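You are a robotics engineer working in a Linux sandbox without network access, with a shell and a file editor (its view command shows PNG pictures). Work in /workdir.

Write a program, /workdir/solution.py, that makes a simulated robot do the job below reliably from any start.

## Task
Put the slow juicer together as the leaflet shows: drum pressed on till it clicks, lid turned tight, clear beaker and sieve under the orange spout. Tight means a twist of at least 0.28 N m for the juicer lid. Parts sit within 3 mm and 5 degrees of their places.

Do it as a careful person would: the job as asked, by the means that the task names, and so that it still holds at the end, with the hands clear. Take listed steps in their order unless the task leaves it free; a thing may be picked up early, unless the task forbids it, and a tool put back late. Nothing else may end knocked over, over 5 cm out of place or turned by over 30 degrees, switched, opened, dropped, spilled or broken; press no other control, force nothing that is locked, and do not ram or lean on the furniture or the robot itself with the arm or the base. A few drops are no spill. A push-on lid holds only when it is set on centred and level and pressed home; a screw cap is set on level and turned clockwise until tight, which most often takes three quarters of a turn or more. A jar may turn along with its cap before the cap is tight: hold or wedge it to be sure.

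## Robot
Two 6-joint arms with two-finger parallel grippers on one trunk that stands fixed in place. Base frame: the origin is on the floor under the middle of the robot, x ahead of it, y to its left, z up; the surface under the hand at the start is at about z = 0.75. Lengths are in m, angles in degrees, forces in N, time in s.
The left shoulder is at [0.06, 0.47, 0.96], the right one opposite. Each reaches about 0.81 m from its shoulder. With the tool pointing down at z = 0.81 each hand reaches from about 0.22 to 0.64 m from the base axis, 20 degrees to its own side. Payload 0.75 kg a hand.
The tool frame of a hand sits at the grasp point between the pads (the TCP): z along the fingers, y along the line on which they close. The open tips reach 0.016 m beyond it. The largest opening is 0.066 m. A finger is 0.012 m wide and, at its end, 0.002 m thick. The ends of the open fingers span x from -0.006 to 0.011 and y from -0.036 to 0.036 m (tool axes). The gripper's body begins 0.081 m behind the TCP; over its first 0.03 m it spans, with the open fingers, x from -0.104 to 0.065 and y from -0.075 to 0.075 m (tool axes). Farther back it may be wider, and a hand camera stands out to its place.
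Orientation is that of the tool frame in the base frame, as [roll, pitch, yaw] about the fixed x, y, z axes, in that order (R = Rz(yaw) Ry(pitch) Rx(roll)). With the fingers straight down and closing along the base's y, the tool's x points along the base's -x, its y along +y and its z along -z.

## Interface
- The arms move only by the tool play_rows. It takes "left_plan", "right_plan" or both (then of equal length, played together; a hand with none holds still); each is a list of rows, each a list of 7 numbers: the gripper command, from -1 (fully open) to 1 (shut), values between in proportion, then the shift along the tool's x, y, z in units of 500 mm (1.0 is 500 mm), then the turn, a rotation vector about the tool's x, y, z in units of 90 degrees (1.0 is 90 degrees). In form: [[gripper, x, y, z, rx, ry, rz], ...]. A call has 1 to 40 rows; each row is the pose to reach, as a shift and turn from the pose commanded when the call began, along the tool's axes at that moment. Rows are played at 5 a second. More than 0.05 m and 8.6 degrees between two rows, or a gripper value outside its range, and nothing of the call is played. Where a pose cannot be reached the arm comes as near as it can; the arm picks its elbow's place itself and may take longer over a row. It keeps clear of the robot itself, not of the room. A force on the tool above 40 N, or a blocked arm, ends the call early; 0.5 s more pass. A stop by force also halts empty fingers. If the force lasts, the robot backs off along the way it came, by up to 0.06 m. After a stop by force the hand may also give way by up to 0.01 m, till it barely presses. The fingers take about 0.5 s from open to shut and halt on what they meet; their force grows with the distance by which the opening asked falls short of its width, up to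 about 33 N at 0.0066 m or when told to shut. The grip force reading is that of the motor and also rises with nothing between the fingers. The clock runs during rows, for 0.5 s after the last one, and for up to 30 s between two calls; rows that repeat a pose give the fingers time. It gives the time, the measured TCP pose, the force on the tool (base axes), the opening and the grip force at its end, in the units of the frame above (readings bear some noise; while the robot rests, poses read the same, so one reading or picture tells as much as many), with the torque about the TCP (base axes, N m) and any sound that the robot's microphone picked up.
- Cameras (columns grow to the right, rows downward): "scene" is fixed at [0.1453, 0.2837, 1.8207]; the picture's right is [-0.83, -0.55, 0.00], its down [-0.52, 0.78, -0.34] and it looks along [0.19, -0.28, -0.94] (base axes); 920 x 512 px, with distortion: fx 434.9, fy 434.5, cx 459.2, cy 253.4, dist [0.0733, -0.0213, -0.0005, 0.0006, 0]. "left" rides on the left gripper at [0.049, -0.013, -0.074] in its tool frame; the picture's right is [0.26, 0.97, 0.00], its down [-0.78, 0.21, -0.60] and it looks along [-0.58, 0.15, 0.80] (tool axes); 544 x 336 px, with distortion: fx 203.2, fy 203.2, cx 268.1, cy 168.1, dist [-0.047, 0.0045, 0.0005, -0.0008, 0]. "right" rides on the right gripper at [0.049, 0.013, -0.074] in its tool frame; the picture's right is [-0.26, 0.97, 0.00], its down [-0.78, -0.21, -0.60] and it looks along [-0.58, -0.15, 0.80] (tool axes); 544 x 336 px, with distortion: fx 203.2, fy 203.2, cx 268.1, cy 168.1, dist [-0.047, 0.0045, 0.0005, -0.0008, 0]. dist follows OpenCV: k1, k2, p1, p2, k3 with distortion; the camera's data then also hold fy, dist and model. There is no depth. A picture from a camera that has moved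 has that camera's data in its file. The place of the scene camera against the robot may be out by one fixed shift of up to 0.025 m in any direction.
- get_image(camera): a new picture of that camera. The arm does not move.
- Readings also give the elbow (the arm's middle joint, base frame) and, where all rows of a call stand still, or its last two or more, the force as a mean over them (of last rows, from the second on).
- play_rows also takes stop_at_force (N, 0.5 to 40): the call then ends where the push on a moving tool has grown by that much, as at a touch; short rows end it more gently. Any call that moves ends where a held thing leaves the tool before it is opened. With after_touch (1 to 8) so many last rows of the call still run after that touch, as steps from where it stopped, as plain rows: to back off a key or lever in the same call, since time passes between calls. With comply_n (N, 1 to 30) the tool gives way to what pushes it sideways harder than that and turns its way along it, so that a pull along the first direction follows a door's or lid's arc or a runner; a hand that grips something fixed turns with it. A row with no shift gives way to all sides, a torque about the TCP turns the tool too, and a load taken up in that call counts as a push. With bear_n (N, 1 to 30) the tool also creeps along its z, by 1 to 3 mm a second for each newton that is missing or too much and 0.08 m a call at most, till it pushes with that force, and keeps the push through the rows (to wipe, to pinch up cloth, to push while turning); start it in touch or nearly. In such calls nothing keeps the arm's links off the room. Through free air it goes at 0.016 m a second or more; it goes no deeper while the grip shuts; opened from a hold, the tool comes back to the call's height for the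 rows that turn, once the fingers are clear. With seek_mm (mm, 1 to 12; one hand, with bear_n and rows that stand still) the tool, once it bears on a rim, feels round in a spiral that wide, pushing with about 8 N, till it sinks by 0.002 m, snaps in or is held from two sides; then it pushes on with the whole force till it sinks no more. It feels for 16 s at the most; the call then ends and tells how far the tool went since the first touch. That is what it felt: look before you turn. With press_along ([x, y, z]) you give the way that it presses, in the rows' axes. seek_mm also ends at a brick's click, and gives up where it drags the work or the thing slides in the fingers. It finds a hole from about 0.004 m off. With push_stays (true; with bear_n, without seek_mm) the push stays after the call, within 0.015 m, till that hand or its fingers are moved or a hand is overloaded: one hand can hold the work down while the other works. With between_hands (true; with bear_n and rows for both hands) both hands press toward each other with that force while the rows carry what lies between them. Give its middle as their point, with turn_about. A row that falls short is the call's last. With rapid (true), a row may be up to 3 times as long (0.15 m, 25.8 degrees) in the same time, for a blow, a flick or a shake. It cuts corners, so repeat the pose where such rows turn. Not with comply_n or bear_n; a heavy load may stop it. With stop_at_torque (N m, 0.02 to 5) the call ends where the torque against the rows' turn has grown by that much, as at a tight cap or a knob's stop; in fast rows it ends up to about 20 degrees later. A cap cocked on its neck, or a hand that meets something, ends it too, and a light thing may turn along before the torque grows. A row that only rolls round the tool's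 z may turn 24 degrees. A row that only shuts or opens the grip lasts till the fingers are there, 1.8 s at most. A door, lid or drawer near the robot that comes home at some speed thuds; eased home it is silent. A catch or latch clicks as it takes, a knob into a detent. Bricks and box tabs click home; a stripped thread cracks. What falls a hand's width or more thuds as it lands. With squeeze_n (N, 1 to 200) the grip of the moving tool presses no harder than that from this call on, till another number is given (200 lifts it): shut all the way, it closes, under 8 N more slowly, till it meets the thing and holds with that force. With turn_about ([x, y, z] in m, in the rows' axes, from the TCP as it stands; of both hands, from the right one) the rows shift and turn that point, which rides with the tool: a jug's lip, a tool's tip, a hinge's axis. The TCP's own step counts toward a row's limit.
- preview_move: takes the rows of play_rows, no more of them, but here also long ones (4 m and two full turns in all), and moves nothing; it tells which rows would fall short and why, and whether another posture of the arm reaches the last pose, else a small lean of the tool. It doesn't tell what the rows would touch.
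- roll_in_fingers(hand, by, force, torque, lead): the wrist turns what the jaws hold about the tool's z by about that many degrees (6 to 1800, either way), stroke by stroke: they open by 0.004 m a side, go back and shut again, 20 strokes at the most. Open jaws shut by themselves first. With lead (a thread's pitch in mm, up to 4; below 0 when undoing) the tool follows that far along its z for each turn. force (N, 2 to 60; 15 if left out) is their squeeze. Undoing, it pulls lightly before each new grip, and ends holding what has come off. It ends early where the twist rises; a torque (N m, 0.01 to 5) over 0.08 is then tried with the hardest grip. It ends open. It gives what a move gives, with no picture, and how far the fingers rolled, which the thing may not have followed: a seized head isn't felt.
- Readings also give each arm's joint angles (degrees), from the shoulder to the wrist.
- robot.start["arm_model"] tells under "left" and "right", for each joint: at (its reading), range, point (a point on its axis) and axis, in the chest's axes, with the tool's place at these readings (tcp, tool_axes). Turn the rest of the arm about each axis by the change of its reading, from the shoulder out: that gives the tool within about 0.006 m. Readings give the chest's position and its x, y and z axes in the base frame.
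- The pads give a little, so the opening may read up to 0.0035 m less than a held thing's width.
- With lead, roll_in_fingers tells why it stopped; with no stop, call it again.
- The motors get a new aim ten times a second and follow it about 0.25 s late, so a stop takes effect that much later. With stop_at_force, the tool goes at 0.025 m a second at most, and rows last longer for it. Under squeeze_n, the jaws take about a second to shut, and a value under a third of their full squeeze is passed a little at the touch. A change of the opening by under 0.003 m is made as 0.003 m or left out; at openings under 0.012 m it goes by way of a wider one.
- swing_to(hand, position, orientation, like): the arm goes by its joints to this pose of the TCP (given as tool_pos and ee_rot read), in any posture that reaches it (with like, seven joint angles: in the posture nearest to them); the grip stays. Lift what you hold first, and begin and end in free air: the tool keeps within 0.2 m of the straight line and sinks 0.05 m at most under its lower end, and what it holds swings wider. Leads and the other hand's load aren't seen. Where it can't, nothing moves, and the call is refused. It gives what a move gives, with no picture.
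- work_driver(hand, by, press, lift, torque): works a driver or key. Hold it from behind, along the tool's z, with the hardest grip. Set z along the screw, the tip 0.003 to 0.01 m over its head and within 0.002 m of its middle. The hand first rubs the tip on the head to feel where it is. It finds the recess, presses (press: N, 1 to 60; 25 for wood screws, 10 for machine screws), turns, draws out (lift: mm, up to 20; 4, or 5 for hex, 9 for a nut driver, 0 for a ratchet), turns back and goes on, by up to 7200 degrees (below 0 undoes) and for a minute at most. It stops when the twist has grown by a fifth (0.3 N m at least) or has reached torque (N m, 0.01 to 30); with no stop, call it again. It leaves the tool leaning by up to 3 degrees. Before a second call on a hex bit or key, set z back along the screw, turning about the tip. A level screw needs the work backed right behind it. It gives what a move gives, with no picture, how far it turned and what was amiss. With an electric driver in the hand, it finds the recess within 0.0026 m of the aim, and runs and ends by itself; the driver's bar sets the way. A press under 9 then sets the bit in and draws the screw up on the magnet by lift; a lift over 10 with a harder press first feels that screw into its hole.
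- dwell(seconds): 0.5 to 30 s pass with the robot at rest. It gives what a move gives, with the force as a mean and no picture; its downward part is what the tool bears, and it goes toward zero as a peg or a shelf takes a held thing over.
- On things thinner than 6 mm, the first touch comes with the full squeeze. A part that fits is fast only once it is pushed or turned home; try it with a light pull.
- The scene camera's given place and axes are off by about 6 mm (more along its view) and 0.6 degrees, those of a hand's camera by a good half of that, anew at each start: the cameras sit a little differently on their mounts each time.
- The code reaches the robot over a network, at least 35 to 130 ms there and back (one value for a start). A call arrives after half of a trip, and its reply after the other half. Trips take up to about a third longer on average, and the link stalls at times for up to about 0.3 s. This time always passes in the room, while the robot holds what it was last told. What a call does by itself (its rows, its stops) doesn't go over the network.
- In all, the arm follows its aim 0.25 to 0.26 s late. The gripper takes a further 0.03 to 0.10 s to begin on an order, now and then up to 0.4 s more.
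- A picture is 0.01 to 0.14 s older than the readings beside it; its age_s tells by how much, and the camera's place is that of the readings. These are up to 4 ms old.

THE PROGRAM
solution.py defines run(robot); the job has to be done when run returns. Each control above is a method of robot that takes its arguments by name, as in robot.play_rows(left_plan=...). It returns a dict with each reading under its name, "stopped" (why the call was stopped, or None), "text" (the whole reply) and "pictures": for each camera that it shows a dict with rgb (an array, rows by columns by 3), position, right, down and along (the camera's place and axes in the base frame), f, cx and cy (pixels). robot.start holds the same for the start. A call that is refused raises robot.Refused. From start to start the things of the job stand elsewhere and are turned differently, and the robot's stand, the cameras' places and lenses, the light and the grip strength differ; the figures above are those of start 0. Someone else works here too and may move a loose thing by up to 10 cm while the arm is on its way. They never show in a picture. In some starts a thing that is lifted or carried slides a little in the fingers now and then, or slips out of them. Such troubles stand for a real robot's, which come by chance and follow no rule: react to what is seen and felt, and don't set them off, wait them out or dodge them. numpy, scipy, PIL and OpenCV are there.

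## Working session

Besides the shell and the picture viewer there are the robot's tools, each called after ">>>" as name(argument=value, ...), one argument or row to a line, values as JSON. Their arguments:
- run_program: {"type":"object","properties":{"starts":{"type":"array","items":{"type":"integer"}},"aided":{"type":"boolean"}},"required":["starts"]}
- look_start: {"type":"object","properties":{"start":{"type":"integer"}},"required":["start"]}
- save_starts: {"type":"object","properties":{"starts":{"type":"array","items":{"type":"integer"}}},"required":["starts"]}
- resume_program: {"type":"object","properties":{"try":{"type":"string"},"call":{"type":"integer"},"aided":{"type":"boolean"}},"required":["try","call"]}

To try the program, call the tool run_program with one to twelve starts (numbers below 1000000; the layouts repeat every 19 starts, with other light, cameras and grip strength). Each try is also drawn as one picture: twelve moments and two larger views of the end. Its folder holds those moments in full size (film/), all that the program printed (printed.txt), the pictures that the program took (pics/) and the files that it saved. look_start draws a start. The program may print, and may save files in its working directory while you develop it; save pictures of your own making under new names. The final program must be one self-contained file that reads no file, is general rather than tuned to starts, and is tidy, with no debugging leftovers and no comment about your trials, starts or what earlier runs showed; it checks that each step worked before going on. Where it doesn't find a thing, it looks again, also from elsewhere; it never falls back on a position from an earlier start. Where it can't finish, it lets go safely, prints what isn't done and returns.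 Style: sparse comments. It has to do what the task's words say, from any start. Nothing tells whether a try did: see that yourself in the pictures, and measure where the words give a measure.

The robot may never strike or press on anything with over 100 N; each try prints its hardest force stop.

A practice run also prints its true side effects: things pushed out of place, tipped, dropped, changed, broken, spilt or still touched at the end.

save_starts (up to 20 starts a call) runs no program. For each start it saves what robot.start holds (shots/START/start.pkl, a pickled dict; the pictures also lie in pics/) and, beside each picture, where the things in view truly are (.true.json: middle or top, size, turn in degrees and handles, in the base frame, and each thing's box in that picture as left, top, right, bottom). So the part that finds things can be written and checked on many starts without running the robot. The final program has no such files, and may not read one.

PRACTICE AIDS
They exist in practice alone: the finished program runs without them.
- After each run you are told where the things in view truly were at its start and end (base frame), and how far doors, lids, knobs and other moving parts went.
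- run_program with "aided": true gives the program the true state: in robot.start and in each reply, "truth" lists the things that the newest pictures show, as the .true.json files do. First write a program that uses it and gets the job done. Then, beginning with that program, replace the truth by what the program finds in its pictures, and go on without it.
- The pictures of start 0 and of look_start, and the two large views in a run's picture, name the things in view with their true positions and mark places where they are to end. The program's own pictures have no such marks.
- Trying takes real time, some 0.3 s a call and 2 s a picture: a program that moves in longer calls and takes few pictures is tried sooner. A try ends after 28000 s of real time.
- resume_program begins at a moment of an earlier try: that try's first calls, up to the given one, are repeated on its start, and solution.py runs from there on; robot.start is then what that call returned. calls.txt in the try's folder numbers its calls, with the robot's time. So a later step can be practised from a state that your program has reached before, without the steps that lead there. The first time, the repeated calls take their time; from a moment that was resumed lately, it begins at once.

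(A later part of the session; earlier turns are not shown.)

>>> run_program(
  starts=[29,30,31,32,33,34,35,36,37,38],
  aided=true,
)

```text
start 29: the program ran to its end; ended at 814 s after 453 calls; force stops 0; side effects: none; picture: runs/019_start29/film.png
truly, at the start (base frame, m): slow juicer base middle [0.61, -0.048, 0.813], turned -88.0 degrees; green wiper cage middle [0.544, 0.17, 0.781], turned -87.0 degrees; clear juice beaker middle [0.422, 0.37, 0.786], turned -87.0 degrees; froth sieve middle [0.427, 0.276, 0.769], turned -87.0 degrees; orange seal middle [0.431, 0.194, 0.759], turned -87.0 degrees; cone strainer middle [0.544, -0.373, 0.786], turned -91.0 degrees; black pulp beaker middle [0.542, -0.467, 0.786], turned -91.0 degrees; brown auger middle [0.428, -0.255, 0.788], turned -91.0 degrees; cream feed cone middle [0.432, -0.347, 0.771], turned -91.0 degrees; black pusher middle [0.431, -0.441, 0.79], turned -91.0 degrees; juicing drum middle [0.537, 0.327, 0.779], turned -87.0 degrees; juicer lid middle [0.54, -0.263, 0.796], turned -91.0 degrees; right juicer tray middle [0.488, -0.356, 0.756], turned -91.0 degrees; left juicer tray middle [0.485, 0.269, 0.756], turned -87.0 degrees; bar spoon middle [0.625, -0.41, 0.754], turned 88.0 degrees
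truly, at the end (base frame, m): slow juicer base middle [0.459, -0.041, 0.813], turned -89.0 degrees; green wiper cage middle [0.459, -0.042, 0.883], turned -123.0 degrees; clear juice beaker middle [0.457, 0.053, 0.794], turned -108.0 degrees; froth sieve middle [0.457, 0.054, 0.819], turned -89.0 degrees; orange seal middle [0.459, -0.041, 0.86], turned -74.0 degrees; cone strainer middle [0.459, -0.042, 0.888], turned -53.0 degrees; black pulp beaker middle [0.46, -0.135, 0.794], turned -31.0 degrees; brown auger middle [0.458, -0.042, 0.9], turned -71.0 degrees; cream feed cone middle [0.459, -0.041, 0.979], turned -28.0 degrees; black pusher middle [0.46, -0.041, 0.975], turned -71.0 degrees; juicing drum middle [0.459, -0.04, 0.875], turned -90.0 degrees; juicer lid middle [0.459, -0.041, 0.932], turned -171.0 degrees; right juicer tray middle [0.488, -0.356, 0.756], turned -91.0 degrees
truly, parts that move: window handle turns from 0 (shut) to 90 (open) degrees: 0 at the start, 0 to 0 on the way, 0 at the end
[380] The lid is tight: 0.95 N m after 105 degrees.
[453] The juicer is put together.

start 30: the program ran to its end; ended at 897 s after 506 calls; force stops 0; side effects: none; picture: runs/019_start30/film.png
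truly, at the start (base frame, m): slow juicer base middle [0.602, 0.056, 0.813], turned -92.0 degrees; green wiper cage middle [0.531, 0.266, 0.781], turned -92.0 degrees; clear juice beaker middle [0.427, 0.476, 0.786], turned -92.0 degrees; froth sieve middle [0.423, 0.382, 0.769], turned -92.0 degrees; orange seal middle [0.42, 0.3, 0.759], turned -92.0 degrees; cone strainer middle [0.539, -0.267, 0.786], turned -87.0 degrees; black pulp beaker middle [0.544, -0.361, 0.786], turned -87.0 degrees; brown auger middle [0.416, -0.157, 0.788], turned -87.0 degrees; cream feed cone middle [0.426, -0.248, 0.771], turned -87.0 degrees; black pusher middle [0.431, -0.342, 0.79], turned -87.0 degrees; juicing drum middle [0.537, 0.423, 0.779], turned -92.0 degrees; juicer lid middle [0.528, -0.157, 0.796], turned -87.0 degrees; left juicer tray middle [0.481, 0.37, 0.756], turned -92.0 degrees; right juicer tray middle [0.482, -0.254, 0.756], turned -87.0 degrees
truly, at the end (base frame, m): slow juicer base middle [0.453, 0.062, 0.813], turned -87.0 degrees; green wiper cage middle [0.454, 0.062, 0.883], turned -131.0 degrees; clear juice beaker middle [0.448, 0.156, 0.794], turned -161.0 degrees; froth sieve middle [0.449, 0.155, 0.819], turned -152.0 degrees; orange seal middle [0.453, 0.063, 0.86], turned -112.0 degrees; cone strainer middle [0.454, 0.063, 0.888], turned -76.0 degrees; black pulp beaker middle [0.459, -0.031, 0.794], turned -38.0 degrees; brown auger middle [0.453, 0.062, 0.9], turned -107.0 degrees; cream feed cone middle [0.453, 0.062, 0.979], turned -47.0 degrees; black pusher middle [0.454, 0.062, 0.975], turned -37.0 degrees; juicing drum middle [0.453, 0.063, 0.875], turned -85.0 degrees; juicer lid middle [0.453, 0.062, 0.932], turned -137.0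 degrees; left juicer tray middle [0.481, 0.37, 0.756], turned -92.0 degrees
truly, parts that move: window handle turns from 0 (shut) to 90 (open) degrees: 0 at the start, 0 to 0 on the way, 0 at the end
[179] Seal: the fingers did not close on it; trying again.
[225] Cage: the fingers did not close on it; trying again.
[235] Cage: the fingers did not close on it; trying again.
[244] Cage: the fingers did not close on it; trying again.
[256] Cage: the fingers did not close on it; trying again.
[270] Cage: it slipped out of the fingers; trying again.
[431] The lid is tight: 1.21 N m after 105 degrees.
[506] The juicer is put together.

start 31: the program ran to its end; ended at 959 s after 540 calls; force stops 0; side effects: none; picture: runs/019_start31/film.png
truly, at the start (base frame, m): slow juicer base middle [0.5, 0.055, 0.813], turned -90.0 degrees; green wiper cage middle [0.441, 0.268, 0.781], turned -92.0 degrees; clear juice beaker middle [0.334, 0.477, 0.786], turned -92.0 degrees; froth sieve middle [0.332, 0.383, 0.769], turned -92.0 degrees; orange seal middle [0.33, 0.301, 0.759], turned -92.0 degrees; cone strainer middle [0.436, -0.271, 0.786], turned -92.0 degrees; black pulp beaker middle [0.433, -0.365, 0.786], turned -92.0 degrees; brown auger middle [0.322, -0.152, 0.788], turned -92.0 degrees; cream feed cone middle [0.325, -0.244, 0.771], turned -92.0 degrees; black pusher middle [0.322, -0.338, 0.79], turned -92.0 degrees; juicing drum middle [0.445, 0.425, 0.779], turned -92.0 degrees; juicer lid middle [0.434, -0.161, 0.796], turned -92.0 degrees; right juicer tray middle [0.381, -0.254, 0.756], turned -92.0 degrees; bar spoon middle [0.525, -0.31, 0.754], turned 88.0 degrees; left juicer tray middle [0.39, 0.371, 0.756], turned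 -92.0 degrees; blue ice cream ball middle [0.613, -0.22, 0.779], turned -10.0 degrees
truly, at the end (base frame, m): slow juicer base middle [0.361, 0.065, 0.813], turned -87.0 degrees; green wiper cage middle [0.361, 0.064, 0.883], turned -112.0 degrees; clear juice beaker middle [0.355, 0.159, 0.794], turned -108.0 degrees; froth sieve middle [0.355, 0.159, 0.819], turned -156.0 degrees; cone strainer middle [0.361, 0.065, 0.888], turned -42.0 degrees; black pulp beaker middle [0.367, -0.028, 0.794], turned -52.0 degrees; brown auger middle [0.361, 0.064, 0.9], turned -100.0 degrees; cream feed cone middle [0.361, 0.064, 0.979], turned -106.0 degrees; black pusher middle [0.362, 0.064, 0.975], turned -32.0 degrees; juicing drum middle [0.361, 0.066, 0.875], turned -86.0 degrees; juicer lid middle [0.361, 0.065, 0.932], turned 179.0 degrees; left juicer tray middle [0.39, 0.371, 0.756], turned -92.0 degrees; paper straw middle [0.573, 0.631, 0.858], turned -84.0 degrees; paper straw middle [0.545, 0.68, 0.858], turned 145.0 degrees; paper straw middle [0.552, 0.686, 0.858], turned 134.0 degrees; right juicer tray middle [0.381, -0.254, 0.756], turned -92.0 degrees
[358] Auger: it does not sit right; trying again.
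[435] The lid is tight: 0.82 N m after 112 degrees.
[500] Pusher: it does not sit right; trying again.
[540] The juicer is put together.

start 32: the program ran to its end; ended at 849 s after 503 calls; force stops 0; side effects: none; picture: runs/019_start32/film.png
truly, at the start (base frame, m): slow juicer base middle [0.55, 0.055, 0.813], turned -90.0 degrees; green wiper cage middle [0.499, 0.258, 0.781], turned -90.0 degrees; clear juice beaker middle [0.387, 0.464, 0.786], turned -90.0 degrees; froth sieve middle [0.387, 0.37, 0.769], turned -90.0 degrees; orange seal middle [0.387, 0.288, 0.759], turned -90.0 degrees; cone strainer middle [0.494, -0.273, 0.786], turned -87.0 degrees; black pulp beaker middle [0.498, -0.367, 0.786], turned -87.0 degrees; brown auger middle [0.371, -0.163, 0.788], turned -87.0 degrees; cream feed cone middle [0.381, -0.254, 0.771], turned -87.0 degrees; black pusher middle [0.385, -0.348, 0.79], turned -87.0 degrees; juicing drum middle [0.499, 0.415, 0.779], turned -90.0 degrees; juicer lid middle [0.483, -0.163, 0.796], turned -87.0 degrees; right juicer tray middle [0.437, -0.26, 0.756], turned -87.0 degrees; bar spoon middle [0.575, -0.31, 0.754], turned 88.0 degrees; blue ice cream ball middle [0.663, -0.22, 0.779], turned -10.0 degrees; green ice cream ball middle [0.681, -0.188, 0.779], turned -50.0 degrees
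truly, at the end (base frame, m): slow juicer base middle [0.423, 0.059, 0.813], turned -86.0 degrees; green wiper cage middle [0.423, 0.06, 0.883], turned -109.0 degrees; clear juice beaker middle [0.417, 0.153, 0.794], turned -109.0 degrees; froth sieve middle [0.417, 0.152, 0.819], turned -91.0 degrees; cone strainer middle [0.424, 0.059, 0.888], turned -38.0 degrees; black pulp beaker middle [0.43, -0.034, 0.794], turned -37.0 degrees; brown auger middle [0.423, 0.059, 0.9], turned -48.0 degrees; cream feed cone middle [0.424, 0.059, 0.979], turned -38.0 degrees; black pusher middle [0.424, 0.059, 0.975], turned -28.0 degrees; juicing drum middle [0.423, 0.06, 0.875], turned -85.0 degrees; juicer lid middle [0.423, 0.059, 0.932], turned -137.0 degrees; left juicer tray middle [0.445, 0.36, 0.756], turned -90.0 degrees; right juicer tray middle [0.437, -0.26, 0.756], turned -87.0 degrees
truly, parts that move: window handle turns from 0 (shut) to 90 (open) degrees: 0 at the start, 0 to 0 on the way, 0 at the end
[399] The lid is tight: 0.97 N m after 105 degrees.
[463] Pusher: it does not sit right; trying again.
[503] The juicer is put together.

start 33: the program ran to its end; ended at 872 s after 478 calls; force stops 0; side effects: none; picture: runs/019_start33/film.png
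truly, at the start (base frame, m): slow juicer base middle [0.5, 0.055, 0.813], turned -90.0 degrees; green wiper cage middle [0.44, 0.293, 0.781], turned -88.0 degrees; clear juice beaker middle [0.322, 0.495, 0.786], turned -88.0 degrees; froth sieve middle [0.325, 0.401, 0.769], turned -88.0 degrees; orange seal middle [0.328, 0.319, 0.759], turned -88.0 degrees; cone strainer middle [0.438, -0.272, 0.786], turned -87.0 degrees; black pulp beaker middle [0.443, -0.366, 0.786], turned -87.0 degrees; brown auger middle [0.315, -0.162, 0.788], turned -87.0 degrees; cream feed cone middle [0.325, -0.254, 0.771], turned -87.0 degrees; black pusher middle [0.33, -0.348, 0.79], turned -87.0 degrees; juicing drum middle [0.436, 0.449, 0.779], turned -88.0 degrees; juicer lid middle [0.427, -0.163, 0.796], turned -87.0 degrees; right juicer tray middle [0.382, -0.259, 0.756], turned -87.0 degrees; left juicer tray middle [0.383, 0.393, 0.756], turned -88.0 degrees; bar spoon middle [0.525, -0.31, 0.754], turned 88.0 degrees; blue ice cream ball middle [0.613, -0.22, 0.779], turned -10.0 degrees
truly, at the end (base frame, m): slow juicer base middle [0.349, 0.063, 0.813], turned -88.0 degrees; green wiper cage middle [0.349, 0.062, 0.883], turned -121.0 degrees; clear juice beaker middle [0.345, 0.157, 0.794], turned 172.0 degrees; froth sieve middle [0.346, 0.156, 0.819], turned -158.0 degrees; orange seal middle [0.348, 0.062, 0.86], turned -132.0 degrees; cone strainer middle [0.348, 0.062, 0.888], turned -60.0 degrees; black pulp beaker middle [0.353, -0.031, 0.794], turned -47.0 degrees; brown auger middle [0.348, 0.063, 0.9], turned -76.0 degrees; cream feed cone middle [0.348, 0.063, 0.979], turned -103.0 degrees; black pusher middle [0.348, 0.063, 0.975], turned -27.0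 degrees; juicing drum middle [0.349, 0.064, 0.875], turned -89.0 degrees; juicer lid middle [0.349, 0.063, 0.932], turned -137.0 degrees; left juicer tray middle [0.383, 0.393, 0.756], turned -88.0 degrees; paper straw middle [0.573, 0.631, 0.858], turned -84.0 degrees; paper straw middle [0.545, 0.68, 0.858], turned 145.0 degrees; right juicer tray middle [0.382, -0.259, 0.756], turned -87.0 degrees
[62] Clear beaker: it is not where it was; trying again.
[71] Clear beaker: it is not where it was; trying again.
[205] Seal: it is not where it was; trying again.
[288] Strainer: the right arm was held up; trying again.
[407] The lid is tight: 0.76 N m after 112 degrees.
[478] The juicer is put together.

start 34: the program ran to its end; ended at 14 s after 9 calls; force stops 0; side effects: none; picture: runs/019_start34/film.png
truly, at the start (base frame, m): slow juicer base middle [0.55, 0.005, 0.813], turned -90.0 degrees; green wiper cage middle [0.499, 0.208, 0.781], turned -90.0 degrees; clear juice beaker middle [0.387, 0.414, 0.786], turned -90.0 degrees; froth sieve middle [0.387, 0.32, 0.769], turned -90.0 degrees; orange seal middle [0.387, 0.238, 0.759], turned -90.0 degrees; cone strainer middle [0.493, -0.333, 0.786], turned -92.0 degrees; black pulp beaker middle [0.489, -0.427, 0.786], turned -92.0 degrees; brown auger middle [0.38, -0.212, 0.788], turned -92.0 degrees; cream feed cone middle [0.382, -0.305, 0.771], turned -92.0 degrees; black pusher middle [0.378, -0.399, 0.79], turned -92.0 degrees; juicing drum middle [0.499, 0.365, 0.779], turned -90.0 degrees; juicer lid middle [0.491, -0.223, 0.796], turned -92.0 degrees; right juicer tray middle [0.437, -0.315, 0.756], turned -92.0 degrees; bar spoon middle [0.575, -0.36, 0.754], turned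 88.0 degrees; blue ice cream ball middle [0.663, -0.27, 0.779], turned -10.0 degrees; left juicer tray middle [0.445, 0.31, 0.756], turned -90.0 degrees
truly, at the end (base frame, m): slow juicer base middle [0.55, 0.005, 0.813], turned -90.0 degrees; green wiper cage middle [0.499, 0.208, 0.781], turned -90.0 degrees; clear juice beaker middle [0.387, 0.414, 0.786], turned -90.0 degrees; froth sieve middle [0.387, 0.32, 0.769], turned -90.0 degrees; orange seal middle [0.387, 0.238, 0.759], turned -90.0 degrees; cone strainer middle [0.493, -0.333, 0.786], turned -92.0 degrees; black pulp beaker middle [0.489, -0.427, 0.786], turned -92.0 degrees; brown auger middle [0.38, -0.212, 0.788], turned -92.0 degrees; cream feed cone middle [0.382, -0.305, 0.771], turned -92.0 degrees; black pusher middle [0.378, -0.399, 0.79], turned -92.0 degrees; juicing drum middle [0.499, 0.365, 0.779], turned -90.0 degrees; juicer lid middle [0.491, -0.223, 0.796], turned -92.0 degrees; window handle middle [0.296, -0.749, 1.287], turned to 0.0 degrees (shut 0.0, open 90.0); paper straw middle [0.595, 0.63, 0.858], turned 145.0 degrees; paper straw middle [0.623, 0.581, 0.858], turned -84.0 degrees; paper straw middle [0.602, 0.636, 0.858], turned 134.0 degrees
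truly, parts that move: window handle turns from 0 (shut) to 90 (open) degrees: 0 at the start, 0 to 0 on the way, 0 at the end
[9] Stopped: the base and the trays were not found. Not fitted: clear beaker, black beaker, sieve, drum, seal, cage, strainer, auger, lid, feed cone, pusher

start 35: the program ran to its end; ended at 466 s after 247 calls; force stops 0; side effects: none; picture: runs/019_start35/film.png
truly, at the start (base frame, m): slow juicer base middle [0.464, -0.046, 0.813], turned -93.0 degrees; green wiper cage middle [0.382, 0.158, 0.781], turned -92.0 degrees; clear juice beaker middle [0.276, 0.367, 0.786], turned -92.0 degrees; froth sieve middle [0.273, 0.273, 0.769], turned -92.0 degrees; orange seal middle [0.27, 0.191, 0.759], turned -92.0 degrees; cone strainer middle [0.389, -0.407, 0.786], turned -89.0 degrees; black pulp beaker middle [0.391, -0.501, 0.786], turned -89.0 degrees; brown auger middle [0.268, -0.294, 0.788], turned -89.0 degrees; cream feed cone middle [0.276, -0.385, 0.771], turned -89.0 degrees; black pusher middle [0.278, -0.479, 0.79], turned -89.0 degrees; juicing drum middle [0.386, 0.315, 0.779], turned -92.0 degrees; juicer lid middle [0.38, -0.297, 0.796], turned -89.0 degrees; left juicer tray middle [0.331, 0.261, 0.756], turned -92.0 degrees; right juicer tray middle [0.332, -0.392, 0.756], turned -89.0 degrees; juicer leaflet middle [0.655, -0.045, 0.883], turned -90.0 degrees; bar spoon middle [0.475, -0.41, 0.754], turned 88.0 degrees
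truly, at the end (base frame, m): slow juicer base middle [0.307, -0.065, 0.813], turned -96.0 degrees; green wiper cage middle [0.382, 0.158, 0.781], turned -92.0 degrees; clear juice beaker middle [0.316, 0.029, 0.794], turned -165.0 degrees; froth sieve middle [0.315, 0.03, 0.819], turned -76.0 degrees; orange seal middle [0.272, 0.19, 0.759], turned -95.0 degrees; cone strainer middle [0.389, -0.407, 0.786], turned -89.0 degrees; black pulp beaker middle [0.298, -0.158, 0.794], turned -59.0 degrees; brown auger middle [0.268, -0.294, 0.788], turned -89.0 degrees; cream feed cone middle [0.276, -0.385, 0.771], turned -89.0 degrees; black pusher middle [0.278, -0.479, 0.79], turned -89.0 degrees; juicing drum middle [0.307, -0.064, 0.875], turned -95.0 degrees; juicer lid middle [0.38, -0.297, 0.796], turned -89.0 degrees; left juicer tray middle [0.331, 0.261, 0.756], turned -92.0 degrees; mug middle [0.52, 0.345, 0.797], turned 110.0 degrees; right juicer tray middle [0.332, -0.392, 0.756], turned -89.0 degrees; tall glass middle [0.54, 0.45, 0.825], turned -90.0 degrees
truly, parts that move: window handle turns from 0 (shut) to 90 (open) degrees: 0 at the start, 0 to 0 on the way, 0 at the end
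[63] Clear beaker: it is not where it was; trying again.
[72] Clear beaker: it is not where it was; trying again.
[199] Seal: the fingers did not close on it; trying again.
[208] Seal: the fingers did not close on it; trying again.
[217] Seal: the fingers did not close on it; trying again.
[227] Seal: the fingers did not close on it; trying again.
[236] Seal: the fingers did not close on it; trying again.
[245] Seal: the fingers did not close on it; trying again.
[247] Stopped: the seal could not be fitted. Not fitted: seal, cage, strainer, auger, lid, feed cone, pusher

start 36: the program ran to its end; ended at 807 s after 443 calls; force stops 0; side effects: none; picture: runs/019_start36/film.png
truly, at the start (base frame, m): slow juicer base middle [0.5, 0.055, 0.813], turned -90.0 degrees; green wiper cage middle [0.428, 0.264, 0.781], turned -92.0 degrees; clear juice beaker middle [0.325, 0.474, 0.786], turned -92.0 degrees; froth sieve middle [0.321, 0.38, 0.769], turned -92.0 degrees; orange seal middle [0.318, 0.298, 0.759], turned -92.0 degrees; cone strainer middle [0.451, -0.266, 0.786], turned -90.0 degrees; black pulp beaker middle [0.451, -0.36, 0.786], turned -90.0 degrees; brown auger middle [0.333, -0.15, 0.788], turned -90.0 degrees; cream feed cone middle [0.339, -0.242, 0.771], turned -90.0 degrees; black pusher middle [0.339, -0.336, 0.79], turned -90.0 degrees; juicing drum middle [0.435, 0.42, 0.779], turned -92.0 degrees; juicer lid middle [0.445, -0.156, 0.796], turned -90.0 degrees; right juicer tray middle [0.395, -0.25, 0.756], turned -90.0 degrees; bar spoon middle [0.525, -0.31, 0.754], turned 88.0 degrees; left juicer tray middle [0.379, 0.368, 0.756], turned -92.0 degrees; juicer leaflet middle [0.705, 0.055, 0.883], turned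 -90.0 degrees
truly, at the end (base frame, m): slow juicer base middle [0.352, 0.059, 0.813], turned -86.0 degrees; green wiper cage middle [0.353, 0.059, 0.883], turned -114.0 degrees; clear juice beaker middle [0.344, 0.152, 0.794], turned -164.0 degrees; froth sieve middle [0.345, 0.152, 0.819], turned -162.0 degrees; orange seal middle [0.352, 0.059, 0.86], turned -112.0 degrees; cone strainer middle [0.353, 0.059, 0.888], turned -52.0 degrees; black pulp beaker middle [0.359, -0.034, 0.794], turned -30.0 degrees; brown auger middle [0.352, 0.059, 0.9], turned -80.0 degrees; cream feed cone middle [0.352, 0.059, 0.979], turned -30.0 degrees; black pusher middle [0.352, 0.06, 0.975], turned -90.0 degrees; juicing drum middle [0.352, 0.06, 0.875], turned -85.0 degrees; juicer lid middle [0.352, 0.059, 0.932], turned -127.0 degrees; left juicer tray middle [0.379, 0.368, 0.756], turned -92.0 degrees; paper straw middle [0.572, 0.631, 0.858], turned -84.0 degrees; paper straw middle [0.545, 0.68, 0.858], turned 145.0 degrees; right juicer tray middle [0.395, -0.25, 0.756], turned -90.0 degrees
[65] Clear beaker: it is not where it was; trying again.
[323] Lid: the right arm was held up; trying again.
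[380] The lid is tight: 1.00 N m after 112 degrees.
[443] The juicer is put together.

start 37: the program ran to its end; ended at 798 s after 455 calls; force stops 0; side effects: none; picture: runs/019_start37/film.png
truly, at the start (base frame, m): slow juicer base middle [0.5, 0.055, 0.813], turned -90.0 degrees; green wiper cage middle [0.427, 0.282, 0.781], turned -91.0 degrees; clear juice beaker middle [0.319, 0.49, 0.786], turned -91.0 degrees; froth sieve middle [0.317, 0.396, 0.769], turned -91.0 degrees; orange seal middle [0.316, 0.314, 0.759], turned -91.0 degrees; cone strainer middle [0.442, -0.282, 0.786], turned -91.0 degrees; black pulp beaker middle [0.441, -0.376, 0.786], turned -91.0 degrees; brown auger middle [0.326, -0.165, 0.788], turned -91.0 degrees; cream feed cone middle [0.331, -0.257, 0.771], turned -91.0 degrees; black pusher middle [0.329, -0.351, 0.79], turned -91.0 degrees; juicing drum middle [0.43, 0.439, 0.779], turned -91.0 degrees; juicer lid middle [0.438, -0.172, 0.796], turned -91.0 degrees; right juicer tray middle [0.386, -0.266, 0.756], turned -91.0 degrees; left juicer tray middle [0.375, 0.385, 0.756], turned -91.0 degrees; bar spoon middle [0.525, -0.31, 0.754], turned 88.0 degrees; blue ice cream ball middle [0.613, -0.22, 0.779], turned -10.0 degrees
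truly, at the end (base frame, m): slow juicer base middle [0.355, 0.064, 0.813], turned -88.0 degrees; green wiper cage middle [0.356, 0.064, 0.883], turned -111.0 degrees; clear juice beaker middle [0.352, 0.157, 0.794], turned 177.0 degrees; froth sieve middle [0.352, 0.158, 0.819], turned -82.0 degrees; orange seal middle [0.355, 0.063, 0.86], turned -106.0 degrees; cone strainer middle [0.355, 0.063, 0.888], turned -43.0 degrees; black pulp beaker middle [0.359, -0.03, 0.794], turned -50.0 degrees; brown auger middle [0.355, 0.064, 0.9], turned -59.0 degrees; cream feed cone middle [0.356, 0.064, 0.979], turned -101.0 degrees; black pusher middle [0.356, 0.064, 0.975], turned -80.0 degrees; juicing drum middle [0.355, 0.065, 0.875], turned -88.0 degrees; juicer lid middle [0.355, 0.064, 0.932], turned 179.0 degrees; left juicer tray middle [0.375, 0.385, 0.756], turned -91.0 degrees; paper straw middle [0.572, 0.631, 0.858], turned -84.0 degrees; paper straw middle [0.545, 0.68, 0.858], turned 145.0 degrees; paper straw middle [0.552, 0.686, 0.858], turned 134.0 degrees
[393] The lid is tight: 0.79 N m after 112 degrees.
[455] The juicer is put together.

start 38: the program ran to its end; ended at 781 s after 449 calls; force stops 0; side effects: none; picture: runs/019_start38/film.png
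truly, at the start (base frame, m): slow juicer base middle [0.55, 0.055, 0.813], turned -90.0 degrees; green wiper cage middle [0.487, 0.29, 0.781], turned -90.0 degrees; clear juice beaker middle [0.376, 0.497, 0.786], turned -90.0 degrees; froth sieve middle [0.375, 0.403, 0.769], turned -90.0 degrees; orange seal middle [0.375, 0.321, 0.759], turned -90.0 degrees; cone strainer middle [0.484, -0.308, 0.786], turned -91.0 degrees; black pulp beaker middle [0.483, -0.402, 0.786], turned -91.0 degrees; brown auger middle [0.369, -0.189, 0.788], turned -91.0 degrees; cream feed cone middle [0.373, -0.281, 0.771], turned -91.0 degrees; black pusher middle [0.371, -0.375, 0.79], turned -91.0 degrees; juicing drum middle [0.488, 0.447, 0.779], turned -90.0 degrees; juicer lid middle [0.48, -0.197, 0.796], turned -91.0 degrees; right juicer tray middle [0.429, -0.291, 0.756], turned -91.0 degrees; left juicer tray middle [0.433, 0.392, 0.756], turned -90.0 degrees; bar spoon middle [0.575, -0.31, 0.754], turned 88.0 degrees; blue ice cream ball middle [0.663, -0.22, 0.779], turned -10.0 degrees
truly, at the end (base frame, m): slow juicer base middle [0.41, 0.049, 0.813], turned -87.0 degrees; green wiper cage middle [0.411, 0.047, 0.883], turned -122.0 degrees; clear juice beaker middle [0.405, 0.142, 0.794], turned -121.0 degrees; froth sieve middle [0.405, 0.143, 0.819], turned -92.0 degrees; orange seal middle [0.41, 0.048, 0.86], turned -118.0 degrees; cone strainer middle [0.41, 0.048, 0.888], turned -69.0 degrees; black pulp beaker middle [0.415, -0.045, 0.794], turned -42.0 degrees; brown auger middle [0.411, 0.049, 0.9], turned -91.0 degrees; cream feed cone middle [0.411, 0.049, 0.979], turned -77.0 degrees; black pusher middle [0.411, 0.05, 0.975], turned -71.0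 degrees; juicing drum middle [0.41, 0.05, 0.875], turned -87.0 degrees; juicer lid middle [0.41, 0.049, 0.932], turned -131.0 degrees; left juicer tray middle [0.433, 0.392, 0.756], turned -90.0 degrees; right juicer tray middle [0.429, -0.29, 0.756], turned -91.0 degrees
truly, parts that move: window handle turns from 0 (shut) to 90 (open) degrees: 0 at the start, 0 to 0 on the way, 0 at the end
[383] The lid is tight: 0.77 N m after 98 degrees.
[449] The juicer is put together.
```

```bash
cd /workdir
ls runs/019_start34 runs/019_start34/pics; sed -n '/before seal/,$p' runs/019_start35/log.txt | cut -c1-170 | head -60
```

```text
runs/019_start34:
calls.txt
film
film.png
log.txt
pics
printed.txt
solution.py
tape.pkl

runs/019_start34/pics:
000_left.json
000_left.png
000_right.json
000_right.png
000_scene.json
000_scene.png
003_scene.json
003_scene.png
007_scene.json
007_scene.png
011_scene.json
011_scene.png
[189] == [189] before seal  cpu 27
[190]      move r 18 by [-57.2, -416.9, 161.5] miss [-0.3, 0.8, 1.0] F [-1.6, 1.3, 0.5] w 65.9 
[190]   choose seal left [0.7, 10.0, 0.0, -50.0, -60.0]
[191]      move l 14 by [12.5, -282.3, -253.4] miss [-0.4, 0.8, 0.4] F [-1.1, 2.3, -1.5] w 65.9 
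[192]    fit seal 0.81 d2.7
[192]    fit seal 0.80 d2.7
[193]      move l 5 by [4.5, -6.7, -57.6] miss [-0.4, 1.0, -1.1] F [-1.6, 1.6, -1.5] w 52.9 
[194]    fit seal 0.87 d0.2
[194]    fit seal 0.87 d0.1
[195]      move l 1 by [0.7, -1.5, -1.6] miss [0.9, -0.8, 0.1] F [-0.3, 1.7, -0.2] w 52.9 
[196]      move l 1 by [-0.9, 0.8, -0.1] miss [0.2, -0.6, 0.0] F [0.3, 0.6, -1.7] w 52.9 
[197]      move l 3 by [1.1, -1.3, -13.4] miss [0.3, -1.0, -0.2] F [0.2, -0.8, -2.4] w 52.9 
[198]      move l 1 by [-0.3, 1.0, 0.1] miss [-0.1, -0.4, -0.1] F [2.2, -1.9, -1.9] w 52.9 
[199] Seal: the fingers did not close on it; trying again.
[201]      move l 10 by [-2.3, 4.4, 59.1] miss [0.3, -0.3, -0.1] F [0.8, 0.4, -1.0] w 45.5 
[201]   choose seal left [0.7, 10.0, 0.0, -50.0, -60.0]
[202]      move l 1 by [-5.3, 6.4, 14.1] miss [0.1, -1.7, 0.5] F [-0.4, -0.9, -0.2] w 65.9 
[203]    fit seal 0.84 d0.4
[203]    fit seal 0.85 d0.3
[204]      move l 5 by [5.1, -6.5, -57.7] miss [0.4, -0.8, 0.1] F [0.8, -2.3, -2.0] w 52.9 
[205]    fit seal 0.86 d0.4
[205]    fit seal 0.86 d0.4
[206]      move l 1 by [0.3, 0.5, -2.8] miss [0.5, -0.8, 0.7] F [-1.2, 1.3, -0.6] w 52.9 
[207]      move l 3 by [0.8, -1.2, -14.1] miss [-0.2, -0.1, 0.3] F [-1.0, 1.0, -1.4] w 52.9 
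[208] Seal: the fingers did not close on it; trying again.
[210]      move l 10 by [-2.4, 4.6, 59.1] miss [-0.7, 0.3, 0.1] F [-1.1, 2.2, 0.5] w 45.1 
[210]   choose seal left [0.7, 10.0, 0.0, -50.0, -60.0]
[211]      move l 1 by [-4.3, 5.8, 13.5] miss [0.9, 0.2, -1.0] F [0.7, -0.6, -1.6] w 65.9 
[212]    fit seal 0.81 d0.8
[212]    fit seal 0.80 d0.9
[213]      move l 5 by [5.3, -8.5, -55.9] miss [-0.0, 0.5, -0.5] F [0.1, 0.6, -1.0] w 52.9 
[214]    fit seal 0.88 d0.2
[214]    fit seal 0.88 d0.2
[215]      move l 1 by [0.3, -0.8, -2.4] miss [0.2, -0.2, 0.3] F [-0.7, 1.7, -0.5] w 52.9 
[216]      move l 3 by [1.2, -1.7, -13.8] miss [-0.7, 0.5, -0.0] F [-2.3, 1.1, -1.1] w 52.9 
[217] Seal: the fingers did not close on it; trying again.
[219]      move l 10 by [-2.3, 4.6, 59.1] miss [0.4, -0.5, 0.8] F [-0.3, -0.4, 0.5] w 45.1 
[219]   choose seal left [0.7, 10.0, 0.0, -50.0, -60.0]
[220]      move l 1 by [-5.2, 6.9, 13.1] miss [0.0, -1.0, 0.4] F [0.2, -1.9, -2.0] w 65.9 
[221]    fit seal 0.83 d0.4
[221]    fit seal 0.83 d0.4
[222]      move l 5 by [5.2, -7.0, -57.5] miss [1.1, 0.3, -0.5] F [-0.1, 1.0, -0.9] w 52.9 
[223]    fit seal 0.86 d0.3
[223]    fit seal 0.86 d0.4
[224]      move l 1 by [-0.5, -0.8, -2.4] miss [-0.2, 1.0, 0.0] F [-0.6, 1.4, -1.2] w 52.9 
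[225]      move l 3 by [1.6, -2.9, -13.5] miss [0.3, 0.9, 0.1] F [-0.4, 1.1, -0.6] w 52.9 
[226]      move l 1 by [-0.3, -0.9, -0.1] miss [-0.6, -0.1, -0.0] F [-0.8, 0.9, -0.1] w 52.9 
[227] Seal: the fingers did not close on it; trying again.
[229]      move l 10 by [-2.4, 4.6, 59.1] miss [0.0, -0.8, 0.0] F [1.2, -0.2, -1.7] w 45.1 
[229]   choose seal left [0.7, 10.0, 0.0, -50.0, -60.0]
[230]      move l 1 by [-5.5, 7.5, 13.9] miss [0.3, 0.0, 0.5] F [-0.9, 0.4, -1.2] w 65.9 
[231]    fit seal 0.81 d0.5
[231]    fit seal 0.79 d0.6
[232]      move l 5 by [5.2, -8.7, -57.4] miss [-0.4, -0.2, -0.6] F [-1.2, 1.3, -0.4] w 52.9 
[233]    fit seal 0.85 d0.2
[233]    fit seal 0.84 d0.2
[234]      move l 1 by [0.6, -0.3, -2.2] miss [-0.5, -0.1, 0.2] F [-1.2, 0.9, -0.8] w 52.9 
[235]      move l 3 by [1.8, -1.8, -13.6] miss [-0.2, -0.4, -0.1] F [-0.7, 0.6, 0.6] w 52.9 
[236] Seal: the fingers did not close on it; trying again.
[238]      move l 10 by [-2.3, 4.5, 59.1] miss [0.1, -0.1, 0.5] F [0.8, -0.1, -0.1] w 45.1 
```

```bash
cd /workdir && sed -n '/before seal/,/before strainer/p' runs/019_start30/log.txt | cut -c1-170 | grep -v "fit .*;" | head -150
```

```text
[172] == [172] before seal  cpu 23
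[172]   choose seal left [0.3, 5.0, 0.0, -30.0, -50.0]
[173]      move l 16 by [-40.1, 243.1, -89.8] miss [0.8, 0.3, 0.3] F [-0.7, 1.2, 0.2] w 65.9 
[174]    fit seal 0.89 d1.0
[174]    fit seal 0.88 d1.0
[175]      move l 5 by [3.8, -3.6, -58.3] miss [3.4, -1.6, 2.4] F [1.8, -1.4, 1.2] w 53.1 
[176]    fit seal 0.91 d0.4
[176]    fit seal 0.91 d0.4
[177]      move l 2 by [-3.3, 1.8, -5.2] miss [0.3, -0.7, -0.9] F [0.4, -1.0, -1.2] w 53.1 
[178]      move l 3 by [0.6, -0.2, -12.6] miss [0.6, 0.4, -0.1] F [-1.2, -0.6, 0.8] w 53.1 
[179] Seal: the fingers did not close on it; trying again.
[181]      move l 10 by [-1.7, 2.3, 59.8] miss [-1.2, 1.0, -2.7] F [1.6, 0.3, -1.2] w 45.4 
[181]   choose seal left [0.2, 5.0, 0.0, -30.0, -50.0]
[182]      move l 1 by [-2.3, 2.0, 17.3] miss [0.1, 0.3, -0.4] F [-0.5, -0.1, -1.5] w 65.6 
[183]    fit seal 0.89 d0.7
[183]    fit seal 0.89 d0.7
[184]      move l 5 by [3.9, -4.4, -57.7] miss [-0.2, -0.9, 0.3] F [1.6, -0.8, -0.4] w 52.5 
[185]    fit seal 0.91 d1.0
[185]    fit seal 0.91 d1.1
[186]      move l 1 by [-0.3, 1.5, -3.3] miss [-0.5, -0.8, 0.4] F [0.2, -0.8, -1.2] w 52.5 
[187]      move l 1 by [0.5, 0.8, -0.4] miss [-1.0, -0.1, 0.5] F [-1.1, 0.9, -0.2] w 52.5 
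[188]      move l 1 by [1.0, 0.1, -0.5] miss [-0.4, -0.6, 0.3] F [0.2, 0.1, -0.6] w 52.5 
[189]      move l 3 by [1.3, -0.2, -13.8] miss [-0.8, -0.4, -0.3] F [0.7, -1.1, -2.0] w 52.5 
[190]   held 26.9
[191]      move l 6 by [0.3, 0.4, 25.0] miss [0.0, 0.8, -0.6] F [0.9, -0.4, -1.9] w 26.9 
[192]    fit seal 0.47 d2.9
[192]    fit seal 0.53 d6.7
[193]      move l 21 by [28.4, -233.1, 150.1] miss [-0.3, 1.3, -3.0] F [1.1, -0.1, -0.2] w 26.9  off [-4.6, 5.8, 65.1]
[194]     watch seal belief [-4.4, 5.2, 65.7] 0.1 true [-5.6, 7.3, 69.0] 5 yaw -26.0
[195]      move l 4 by [4.8, -4.9, -21.7] miss [0.8, -1.3, 3.6] F [-3.5, 5.0, -1.1] w 26.9  off [0.8, -1.4, 47.5]
[196]     watch seal belief [0.4, -1.5, 47.6] 0.3 true [-0.9, 1.1, 51.0] 5 yaw -26.0
[197]      move l 2 by [-0.3, 1.4, -7.6] miss [-0.4, -1.6, -1.5] F [8.2, -8.8, 1.4] w 26.9  off [-0.4, -1.7, 38.5]
[198]      move l 1 by [0.4, 1.6, 1.5] miss [-0.4, -0.6, 0.1] F [-4.6, 5.0, -1.6] w 26.9  off [-0.4, -0.6, 40.1]
[199]      move l 3 by [0.4, 0.6, -7.0] miss [-0.2, -0.6, -1.5] F [7.1, -8.2, 0.3] w 26.9  off [-0.1, -0.7, 31.6]
[200]      move l 2 by [0.2, 0.6, -5.6] miss [-0.9, 0.7, -1.8] F [2.5, -2.8, -0.8] w 26.9  off [-1.0, 0.8, 24.2]
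[201]     watch seal belief [-0.7, 0.5, 24.1] 0.2 true [-1.8, 3.1, 27.0] 5 yaw -26.0
[202]      move l 1 by [0.6, -0.6, 0.9] miss [0.3, 0.4, 3.6] F [-8.4, 8.8, -1.6] w 26.9  off [0.4, 0.3, 28.6]
[203]      move l 1 by [-0.3, -0.4, -3.6] miss [0.4, -0.0, -1.5] F [3.6, -4.4, 0.0] w 26.9  off [0.3, -0.0, 23.5]
[204]      move l 1 by [-0.4, 0.0, 1.5] miss [1.3, -0.7, 2.7] F [2.0, -2.9, 0.5] w 26.9  off [1.4, -1.0, 27.7]
[205]      move l 1 by [-1.3, 0.7, -2.7] miss [0.5, 0.4, 1.1] F [1.6, -2.2, 0.0] w 26.9  off [0.6, 0.3, 26.1]
[206]      move l 3 by [-0.5, -0.4, -8.0] miss [-0.0, 0.8, -0.1] F [-5.8, 6.1, -2.1] w 26.9  off [-0.0, 0.9, 18.0]
[207]      move l 3 by [0.1, -0.8, -8.0] miss [0.8, -0.6, -0.2] F [5.8, -6.7, 0.3] w 33.3  off [0.9, -0.8, 9.8]
[208]      move l 3 by [-0.8, 0.6, -7.8] miss [1.5, -0.7, 1.1] F [0.5, 0.7, -0.5] w 33.6  off [1.6, -0.9, 3.1]
[209]     watch seal belief [0.0, 2.1, 8.3] 3.6 true [0.1, 2.0, 7.0] 5 yaw -26.0
[210]      move l 4 by [-0.6, -1.0, -6.4] miss [0.7, -0.8, 3.3] F [3.4, -4.1, 1.7] w 33.6  off [0.7, -1.0, 5.3]
[211]      move l 1 by [-0.7, 0.8, -3.3] miss [0.5, -0.1, -0.8] F [-3.3, 4.0, -2.9] w 33.6  off [0.6, -0.2, 1.2]
[211]   lowered seal belief [0.6, -0.2, 1.2] 0.2 true [1.0, -0.1, -1.0] 6 yaw -27.0
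[213]      move l 6 by [-1.6, 1.6, 32.4] miss [-0.8, 1.2, -4.0] F [-1.8, 1.6, -1.9] w 40.6 
[215]   SEATED seal belief [-0.1, 0.4, 0.2] 0.3 true [-0.0, 0.0, -0.0] 0 yaw -26.0
[215] == [215] before cage  cpu 28
[215]   choose cage left [3.8, 20.0, -1.0, -20.0, -50.0]
[216]      move l 16 by [39.7, 178.4, -16.9] miss [3.2, 0.1, 1.6] F [3.6, -0.6, 0.4] w 65.9 
[217]    fit cage 0.83 d1.4
[217]    fit cage 0.83 d1.5
[218]      move l 5 by [14.1, -9.0, -54.1] miss [-1.6, 1.0, 0.9] F [-4.3, 2.9, -0.1] w 23.0 
[219]    fit cage 0.81 d0.4
[219]    fit cage 0.81 d0.4
[220]      move l 2 by [2.7, -1.3, -3.5] miss [-1.8, 0.4, -1.7] F [-2.3, 1.3, -0.4] w 23.0 
[221]      move l 1 by [1.8, -0.4, 1.7] miss [-0.0, 0.7, -1.0] F [0.3, 0.3, -0.7] w 23.0 
[222]      move l 4 by [5.1, -2.8, -14.1] miss [-0.9, -0.9, -0.8] F [-0.6, -0.9, -1.4] w 23.0 
[223]      move l 1 by [0.9, 0.9, 0.8] miss [-0.8, -1.5, 0.1] F [0.5, -2.1, -1.2] w 23.0 
[224]      move l 1 by [0.8, 1.5, -0.1] miss [-0.1, 0.2, 0.0] F [0.8, -0.6, -0.5] w 23.0 
[225] Cage: the fingers did not close on it; trying again.
[227]      move l 10 by [-9.3, 4.4, 58.1] miss [-0.2, 1.1, -0.5] F [0.1, 0.1, -1.0] w 21.1 
[227]   choose cage left [3.8, 20.0, -1.0, -20.0, -50.0]
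[228]      move l 1 by [-14.8, 4.0, 12.3] miss [-0.4, -0.8, -0.3] F [0.9, -0.5, -1.5] w 65.6 
[229]    fit cage 0.83 d2.5
[229]    fit cage 0.83 d2.6
[230]      move l 5 by [19.7, -7.8, -52.1] miss [-1.3, -1.0, -0.3] F [-2.8, 0.5, -1.2] w 22.7 
[231]    fit cage 0.80 d0.7
[231]    fit cage 0.80 d0.7
[232]      move l 1 by [2.6, 0.9, -2.4] miss [-1.1, 0.9, 0.0] F [-3.6, 2.2, -0.7] w 22.7 
[233]      move l 1 by [1.1, -0.9, -0.0] miss [0.1, 0.6, -0.8] F [-0.1, -0.4, -1.1] w 22.7 
[234]      move l 4 by [5.0, -2.7, -14.4] miss [-0.2, 0.6, 0.8] F [0.1, 0.1, 0.1] w 22.7 
[235] Cage: the fingers did not close on it; trying again.
[237]      move l 10 by [-9.2, 4.5, 58.1] miss [0.1, -1.1, 0.9] F [2.6, -1.7, -1.2] w 21.1 
[237]   choose cage left [3.8, 20.0, -1.0, -20.0, -50.0]
[238]      move l 1 by [-15.2, 7.4, 10.5] miss [1.5, 0.0, 1.1] F [0.9, -0.2, -0.5] w 65.9 
[239]    fit cage 0.83 d1.4
[239]    fit cage 0.83 d1.5
[240]      move l 5 by [15.9, -8.6, -53.7] miss [-0.4, 1.8, -2.0] F [-3.1, 2.4, -0.6] w 23.0 
[241]    fit cage 0.80 d0.2
[241]    fit cage 0.80 d0.2
[242]      move l 1 by [1.2, -2.1, -1.0] miss [-0.1, 0.5, -1.4] F [-2.1, 2.8, -0.3] w 23.0 
[243]      move l 3 by [5.1, -2.5, -13.7] miss [-0.4, 0.1, 0.3] F [-1.1, 0.8, 0.1] w 23.0 
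[244] Cage: the fingers did not close on it; trying again.
[246]      move l 10 by [-9.1, 4.4, 58.2] miss [0.1, -1.1, 1.3] F [0.3, -0.5, -1.5] w 21.1 
[246]   choose cage left [3.8, 20.0, -1.0, -20.0, -50.0]
[247]      move l 1 by [-14.4, 7.2, 10.6] miss [0.4, -0.2, -0.3] F [-1.2, 0.7, -0.5] w 65.6 
[248]    fit cage 0.83 d1.7
[248]    fit cage 0.83 d1.8
[249]      move l 5 by [16.7, -8.5, -52.2] miss [-1.5, -1.0, -0.9] F [-1.8, 1.1, -1.9] w 23.0 
[250]    fit cage 0.79 d0.3
[250]    fit cage 0.79 d0.3
[251]      move l 1 by [2.2, 0.8, -1.7] miss [-0.4, 1.5, -0.3] F [-0.7, 0.3, -0.2] w 23.0 
[252]      move l 1 by [0.4, -1.5, 0.3] miss [-1.3, 0.6, -0.4] F [-1.0, 2.3, -0.6] w 23.0 
[253]      move l 1 by [1.3, -0.6, 0.4] miss [0.6, -0.7, 0.8] F [1.1, 0.7, -1.0] w 23.0 
[254]      move l 4 by [4.4, -1.4, -16.0] miss [-2.2, 0.9, -1.3] F [-2.4, 1.3, -1.4] w 23.0 
[255]      move l 1 by [2.2, -0.9, 1.3] miss [-0.5, 0.7, -0.5] F [-4.0, 2.2, -0.9] w 23.0 
[256] Cage: the fingers did not close on it; trying again.
[258]      move l 10 by [-9.1, 4.4, 58.2] miss [0.4, 0.1, -2.2] F [0.3, -0.9, -0.5] w 21.1 
[258]   choose cage left [3.8, 20.0, -1.0, -20.0, -50.0]
[259]      move l 1 by [-15.1, 5.9, 14.2] miss [1.5, -1.9, 0.8] F [0.2, -0.2, -1.2] w 65.6 
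[260]    fit cage 0.83 d1.8
[260]    fit cage 0.83 d1.8
[261]      move l 5 by [16.2, -7.0, -53.4] miss [0.4, -1.5, -0.1] F [4.1, -1.6, -0.9] w 23.0 
[262]    fit cage 0.80 d0.2
[262]    fit cage 0.80 d0.2
[263]      move l 1 by [0.6, 1.1, -2.8] miss [-1.7, -0.4, -0.3] F [-2.4, 1.2, -0.9] w 23.0 
[264]      move l 1 by [1.7, 0.5, 0.3] miss [-0.4, -0.3, 0.2] F [-1.3, 0.2, -0.1] w 23.0 
[265]      move l 4 by [5.5, -1.8, -15.4] miss [1.4, -1.5, 0.7] F [1.6, -0.9, -1.8] w 23.0 
[266]      move l 1 by [-1.4, 1.5, -0.7] miss [2.4, 0.9, 0.7] F [2.6, -0.1, -1.7] w 23.0 
[267]      move l 1 by [-2.4, -0.9, -0.7] miss [-0.3, 1.2, 0.8] F [-1.1, 1.6, -1.8] w 23.0 
[268]      move l 1 by [0.3, -1.2, -0.8] miss [-0.5, 1.1, -0.3] F [-3.3, 1.7, -0.6] w 23.0 
[269]   held 1.3
[270]      move l 6 by [0.3, 0.4, 25.0] miss [-0.2, 0.0, -0.2] F [2.4, -1.0, -0.8] w 1.3 
[270] Cage: it slipped out of the fingers; trying again.
[272]      move l 10 by [-9.0, 4.2, 58.2] miss [-0.9, -0.6, 0.5] F [-1.0, 0.2, -0.9] w 21.1 
[273]      move l 6 by [-9.0, 31.7, 97.2] miss [0.1, -0.9, 0.0] F [2.3, -0.7, 0.7] w 65.6 
[274]    fit left t 0.74 d1.7
[275]      move l 6 by [-56.8, 53.7, -52.5] miss [1.5, -0.9, 0.9] F [3.2, -2.3, -0.3] w 65.6 
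[276]    fit left t 0.75 d0.7
[277]      move l 12 by [26.9, -26.0, -10.0] miss [-0.4, 1.0, -0.3] F [-1.1, 1.1, -1.7] w 65.6 
[278]    fit left t 0.61 d0.7
[278]   survey: missing []
[278]   choose cage left [3.8, 20.0, -1.0, -20.0, -50.0]
[279]      move l 9 by [27.7, -43.0, -48.1] miss [-1.8, 2.0, -2.4] F [-0.8, 0.8, -2.3] w 65.6 
[280]    fit cage 0.82 d1.8
[280]    fit cage 0.83 d1.8
[281]      move l 5 by [17.3, -8.5, -50.4] miss [0.9, -0.2, 0.7] F [2.9, -1.2, -0.9] w 23.4 
[282]    fit cage 0.80 d0.4
[282]    fit cage 0.80 d0.4
[283]      move l 1 by [-0.0, 0.1, -3.4] miss [-1.2, 1.0, -1.4] F [-1.2, 0.8, -1.7] w 23.4 
[284]      move l 1 by [1.2, -1.0, 1.4] miss [0.4, 0.0, -0.5] F [3.1, -1.2, -1.5] w 23.4 
[285]      move l 4 by [4.6, -2.1, -14.7] miss [-0.7, 0.3, 0.5] F [-4.5, 1.6, -0.2] w 23.4 
[286]   held 2.6
[287]      move l 6 by [0.3, 0.4, 25.0] miss [0.1, 0.0, 1.4] F [-1.3, 1.3, -0.9] w 2.6 
[288]    fit cage 0.78 d1.8
[288]    fit cage 0.78 d1.9
[289]      move l 17 by [-99.7, -194.9, 149.3] miss [-2.5, -1.0, 1.2] F [2.5, -2.7, 0.6] w 2.6  off [-6.7, 4.5, 77.1]
[290]     watch cage belief [-6.8, 4.3, 77.5] 0.4 true [-6.8, 4.4, 77.0] 0 yaw -44.0
[291]      move l 5 by [6.6, -4.4, -24.6] miss [-0.4, 0.9, -1.6] F [0.6, -0.6, -1.1] w 2.6  off [-0.4, 1.2, 51.5]
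[292]     watch cage belief [-0.8, 0.9, 51.2] 0.2 true [-0.9, 1.1, 51.0] 0 yaw -44.0
[293]      move l 1 by [0.7, -0.8, -2.2] miss [0.7, -0.6, 0.3] F [3.9, -5.3, 0.5] w 2.6  off [1.0, -0.9, 49.3]
[294]      move l 3 by [-0.8, 0.6, -7.2] miss [-0.2, 0.1, -0.7] F [-1.8, 2.1, -1.5] w 2.6  off [-0.3, 0.2, 41.4]
[295]      move l 3 by [0.2, -0.2, -6.6] miss [1.8, -1.3, -0.2] F [3.9, -4.3, 0.6] w 2.6  off [2.1, -1.5, 34.7]
[296]      move l 3 by [-1.9, 1.3, -7.1] miss [-0.3, -0.4, -0.1] F [-1.2, 1.4, -1.8] w 2.6  off [-0.4, -0.5, 27.3]
[297]      move l 3 by [0.3, 0.3, -7.1] miss [0.3, -0.1, -1.7] F [0.5, 0.8, -1.1] w 2.6  off [0.2, 0.0, 18.6]
[298]      move l 2 by [-0.4, 0.1, -5.6] miss [0.1, 0.4, -0.9] F [0.4, -0.1, -0.5] w 2.6  off [0.0, 0.6, 12.1]
[299]     watch cage belief [-0.3, 0.7, 11.9] 0.3 true [0.1, 1.0, 12.0] 0 yaw -44.0
```

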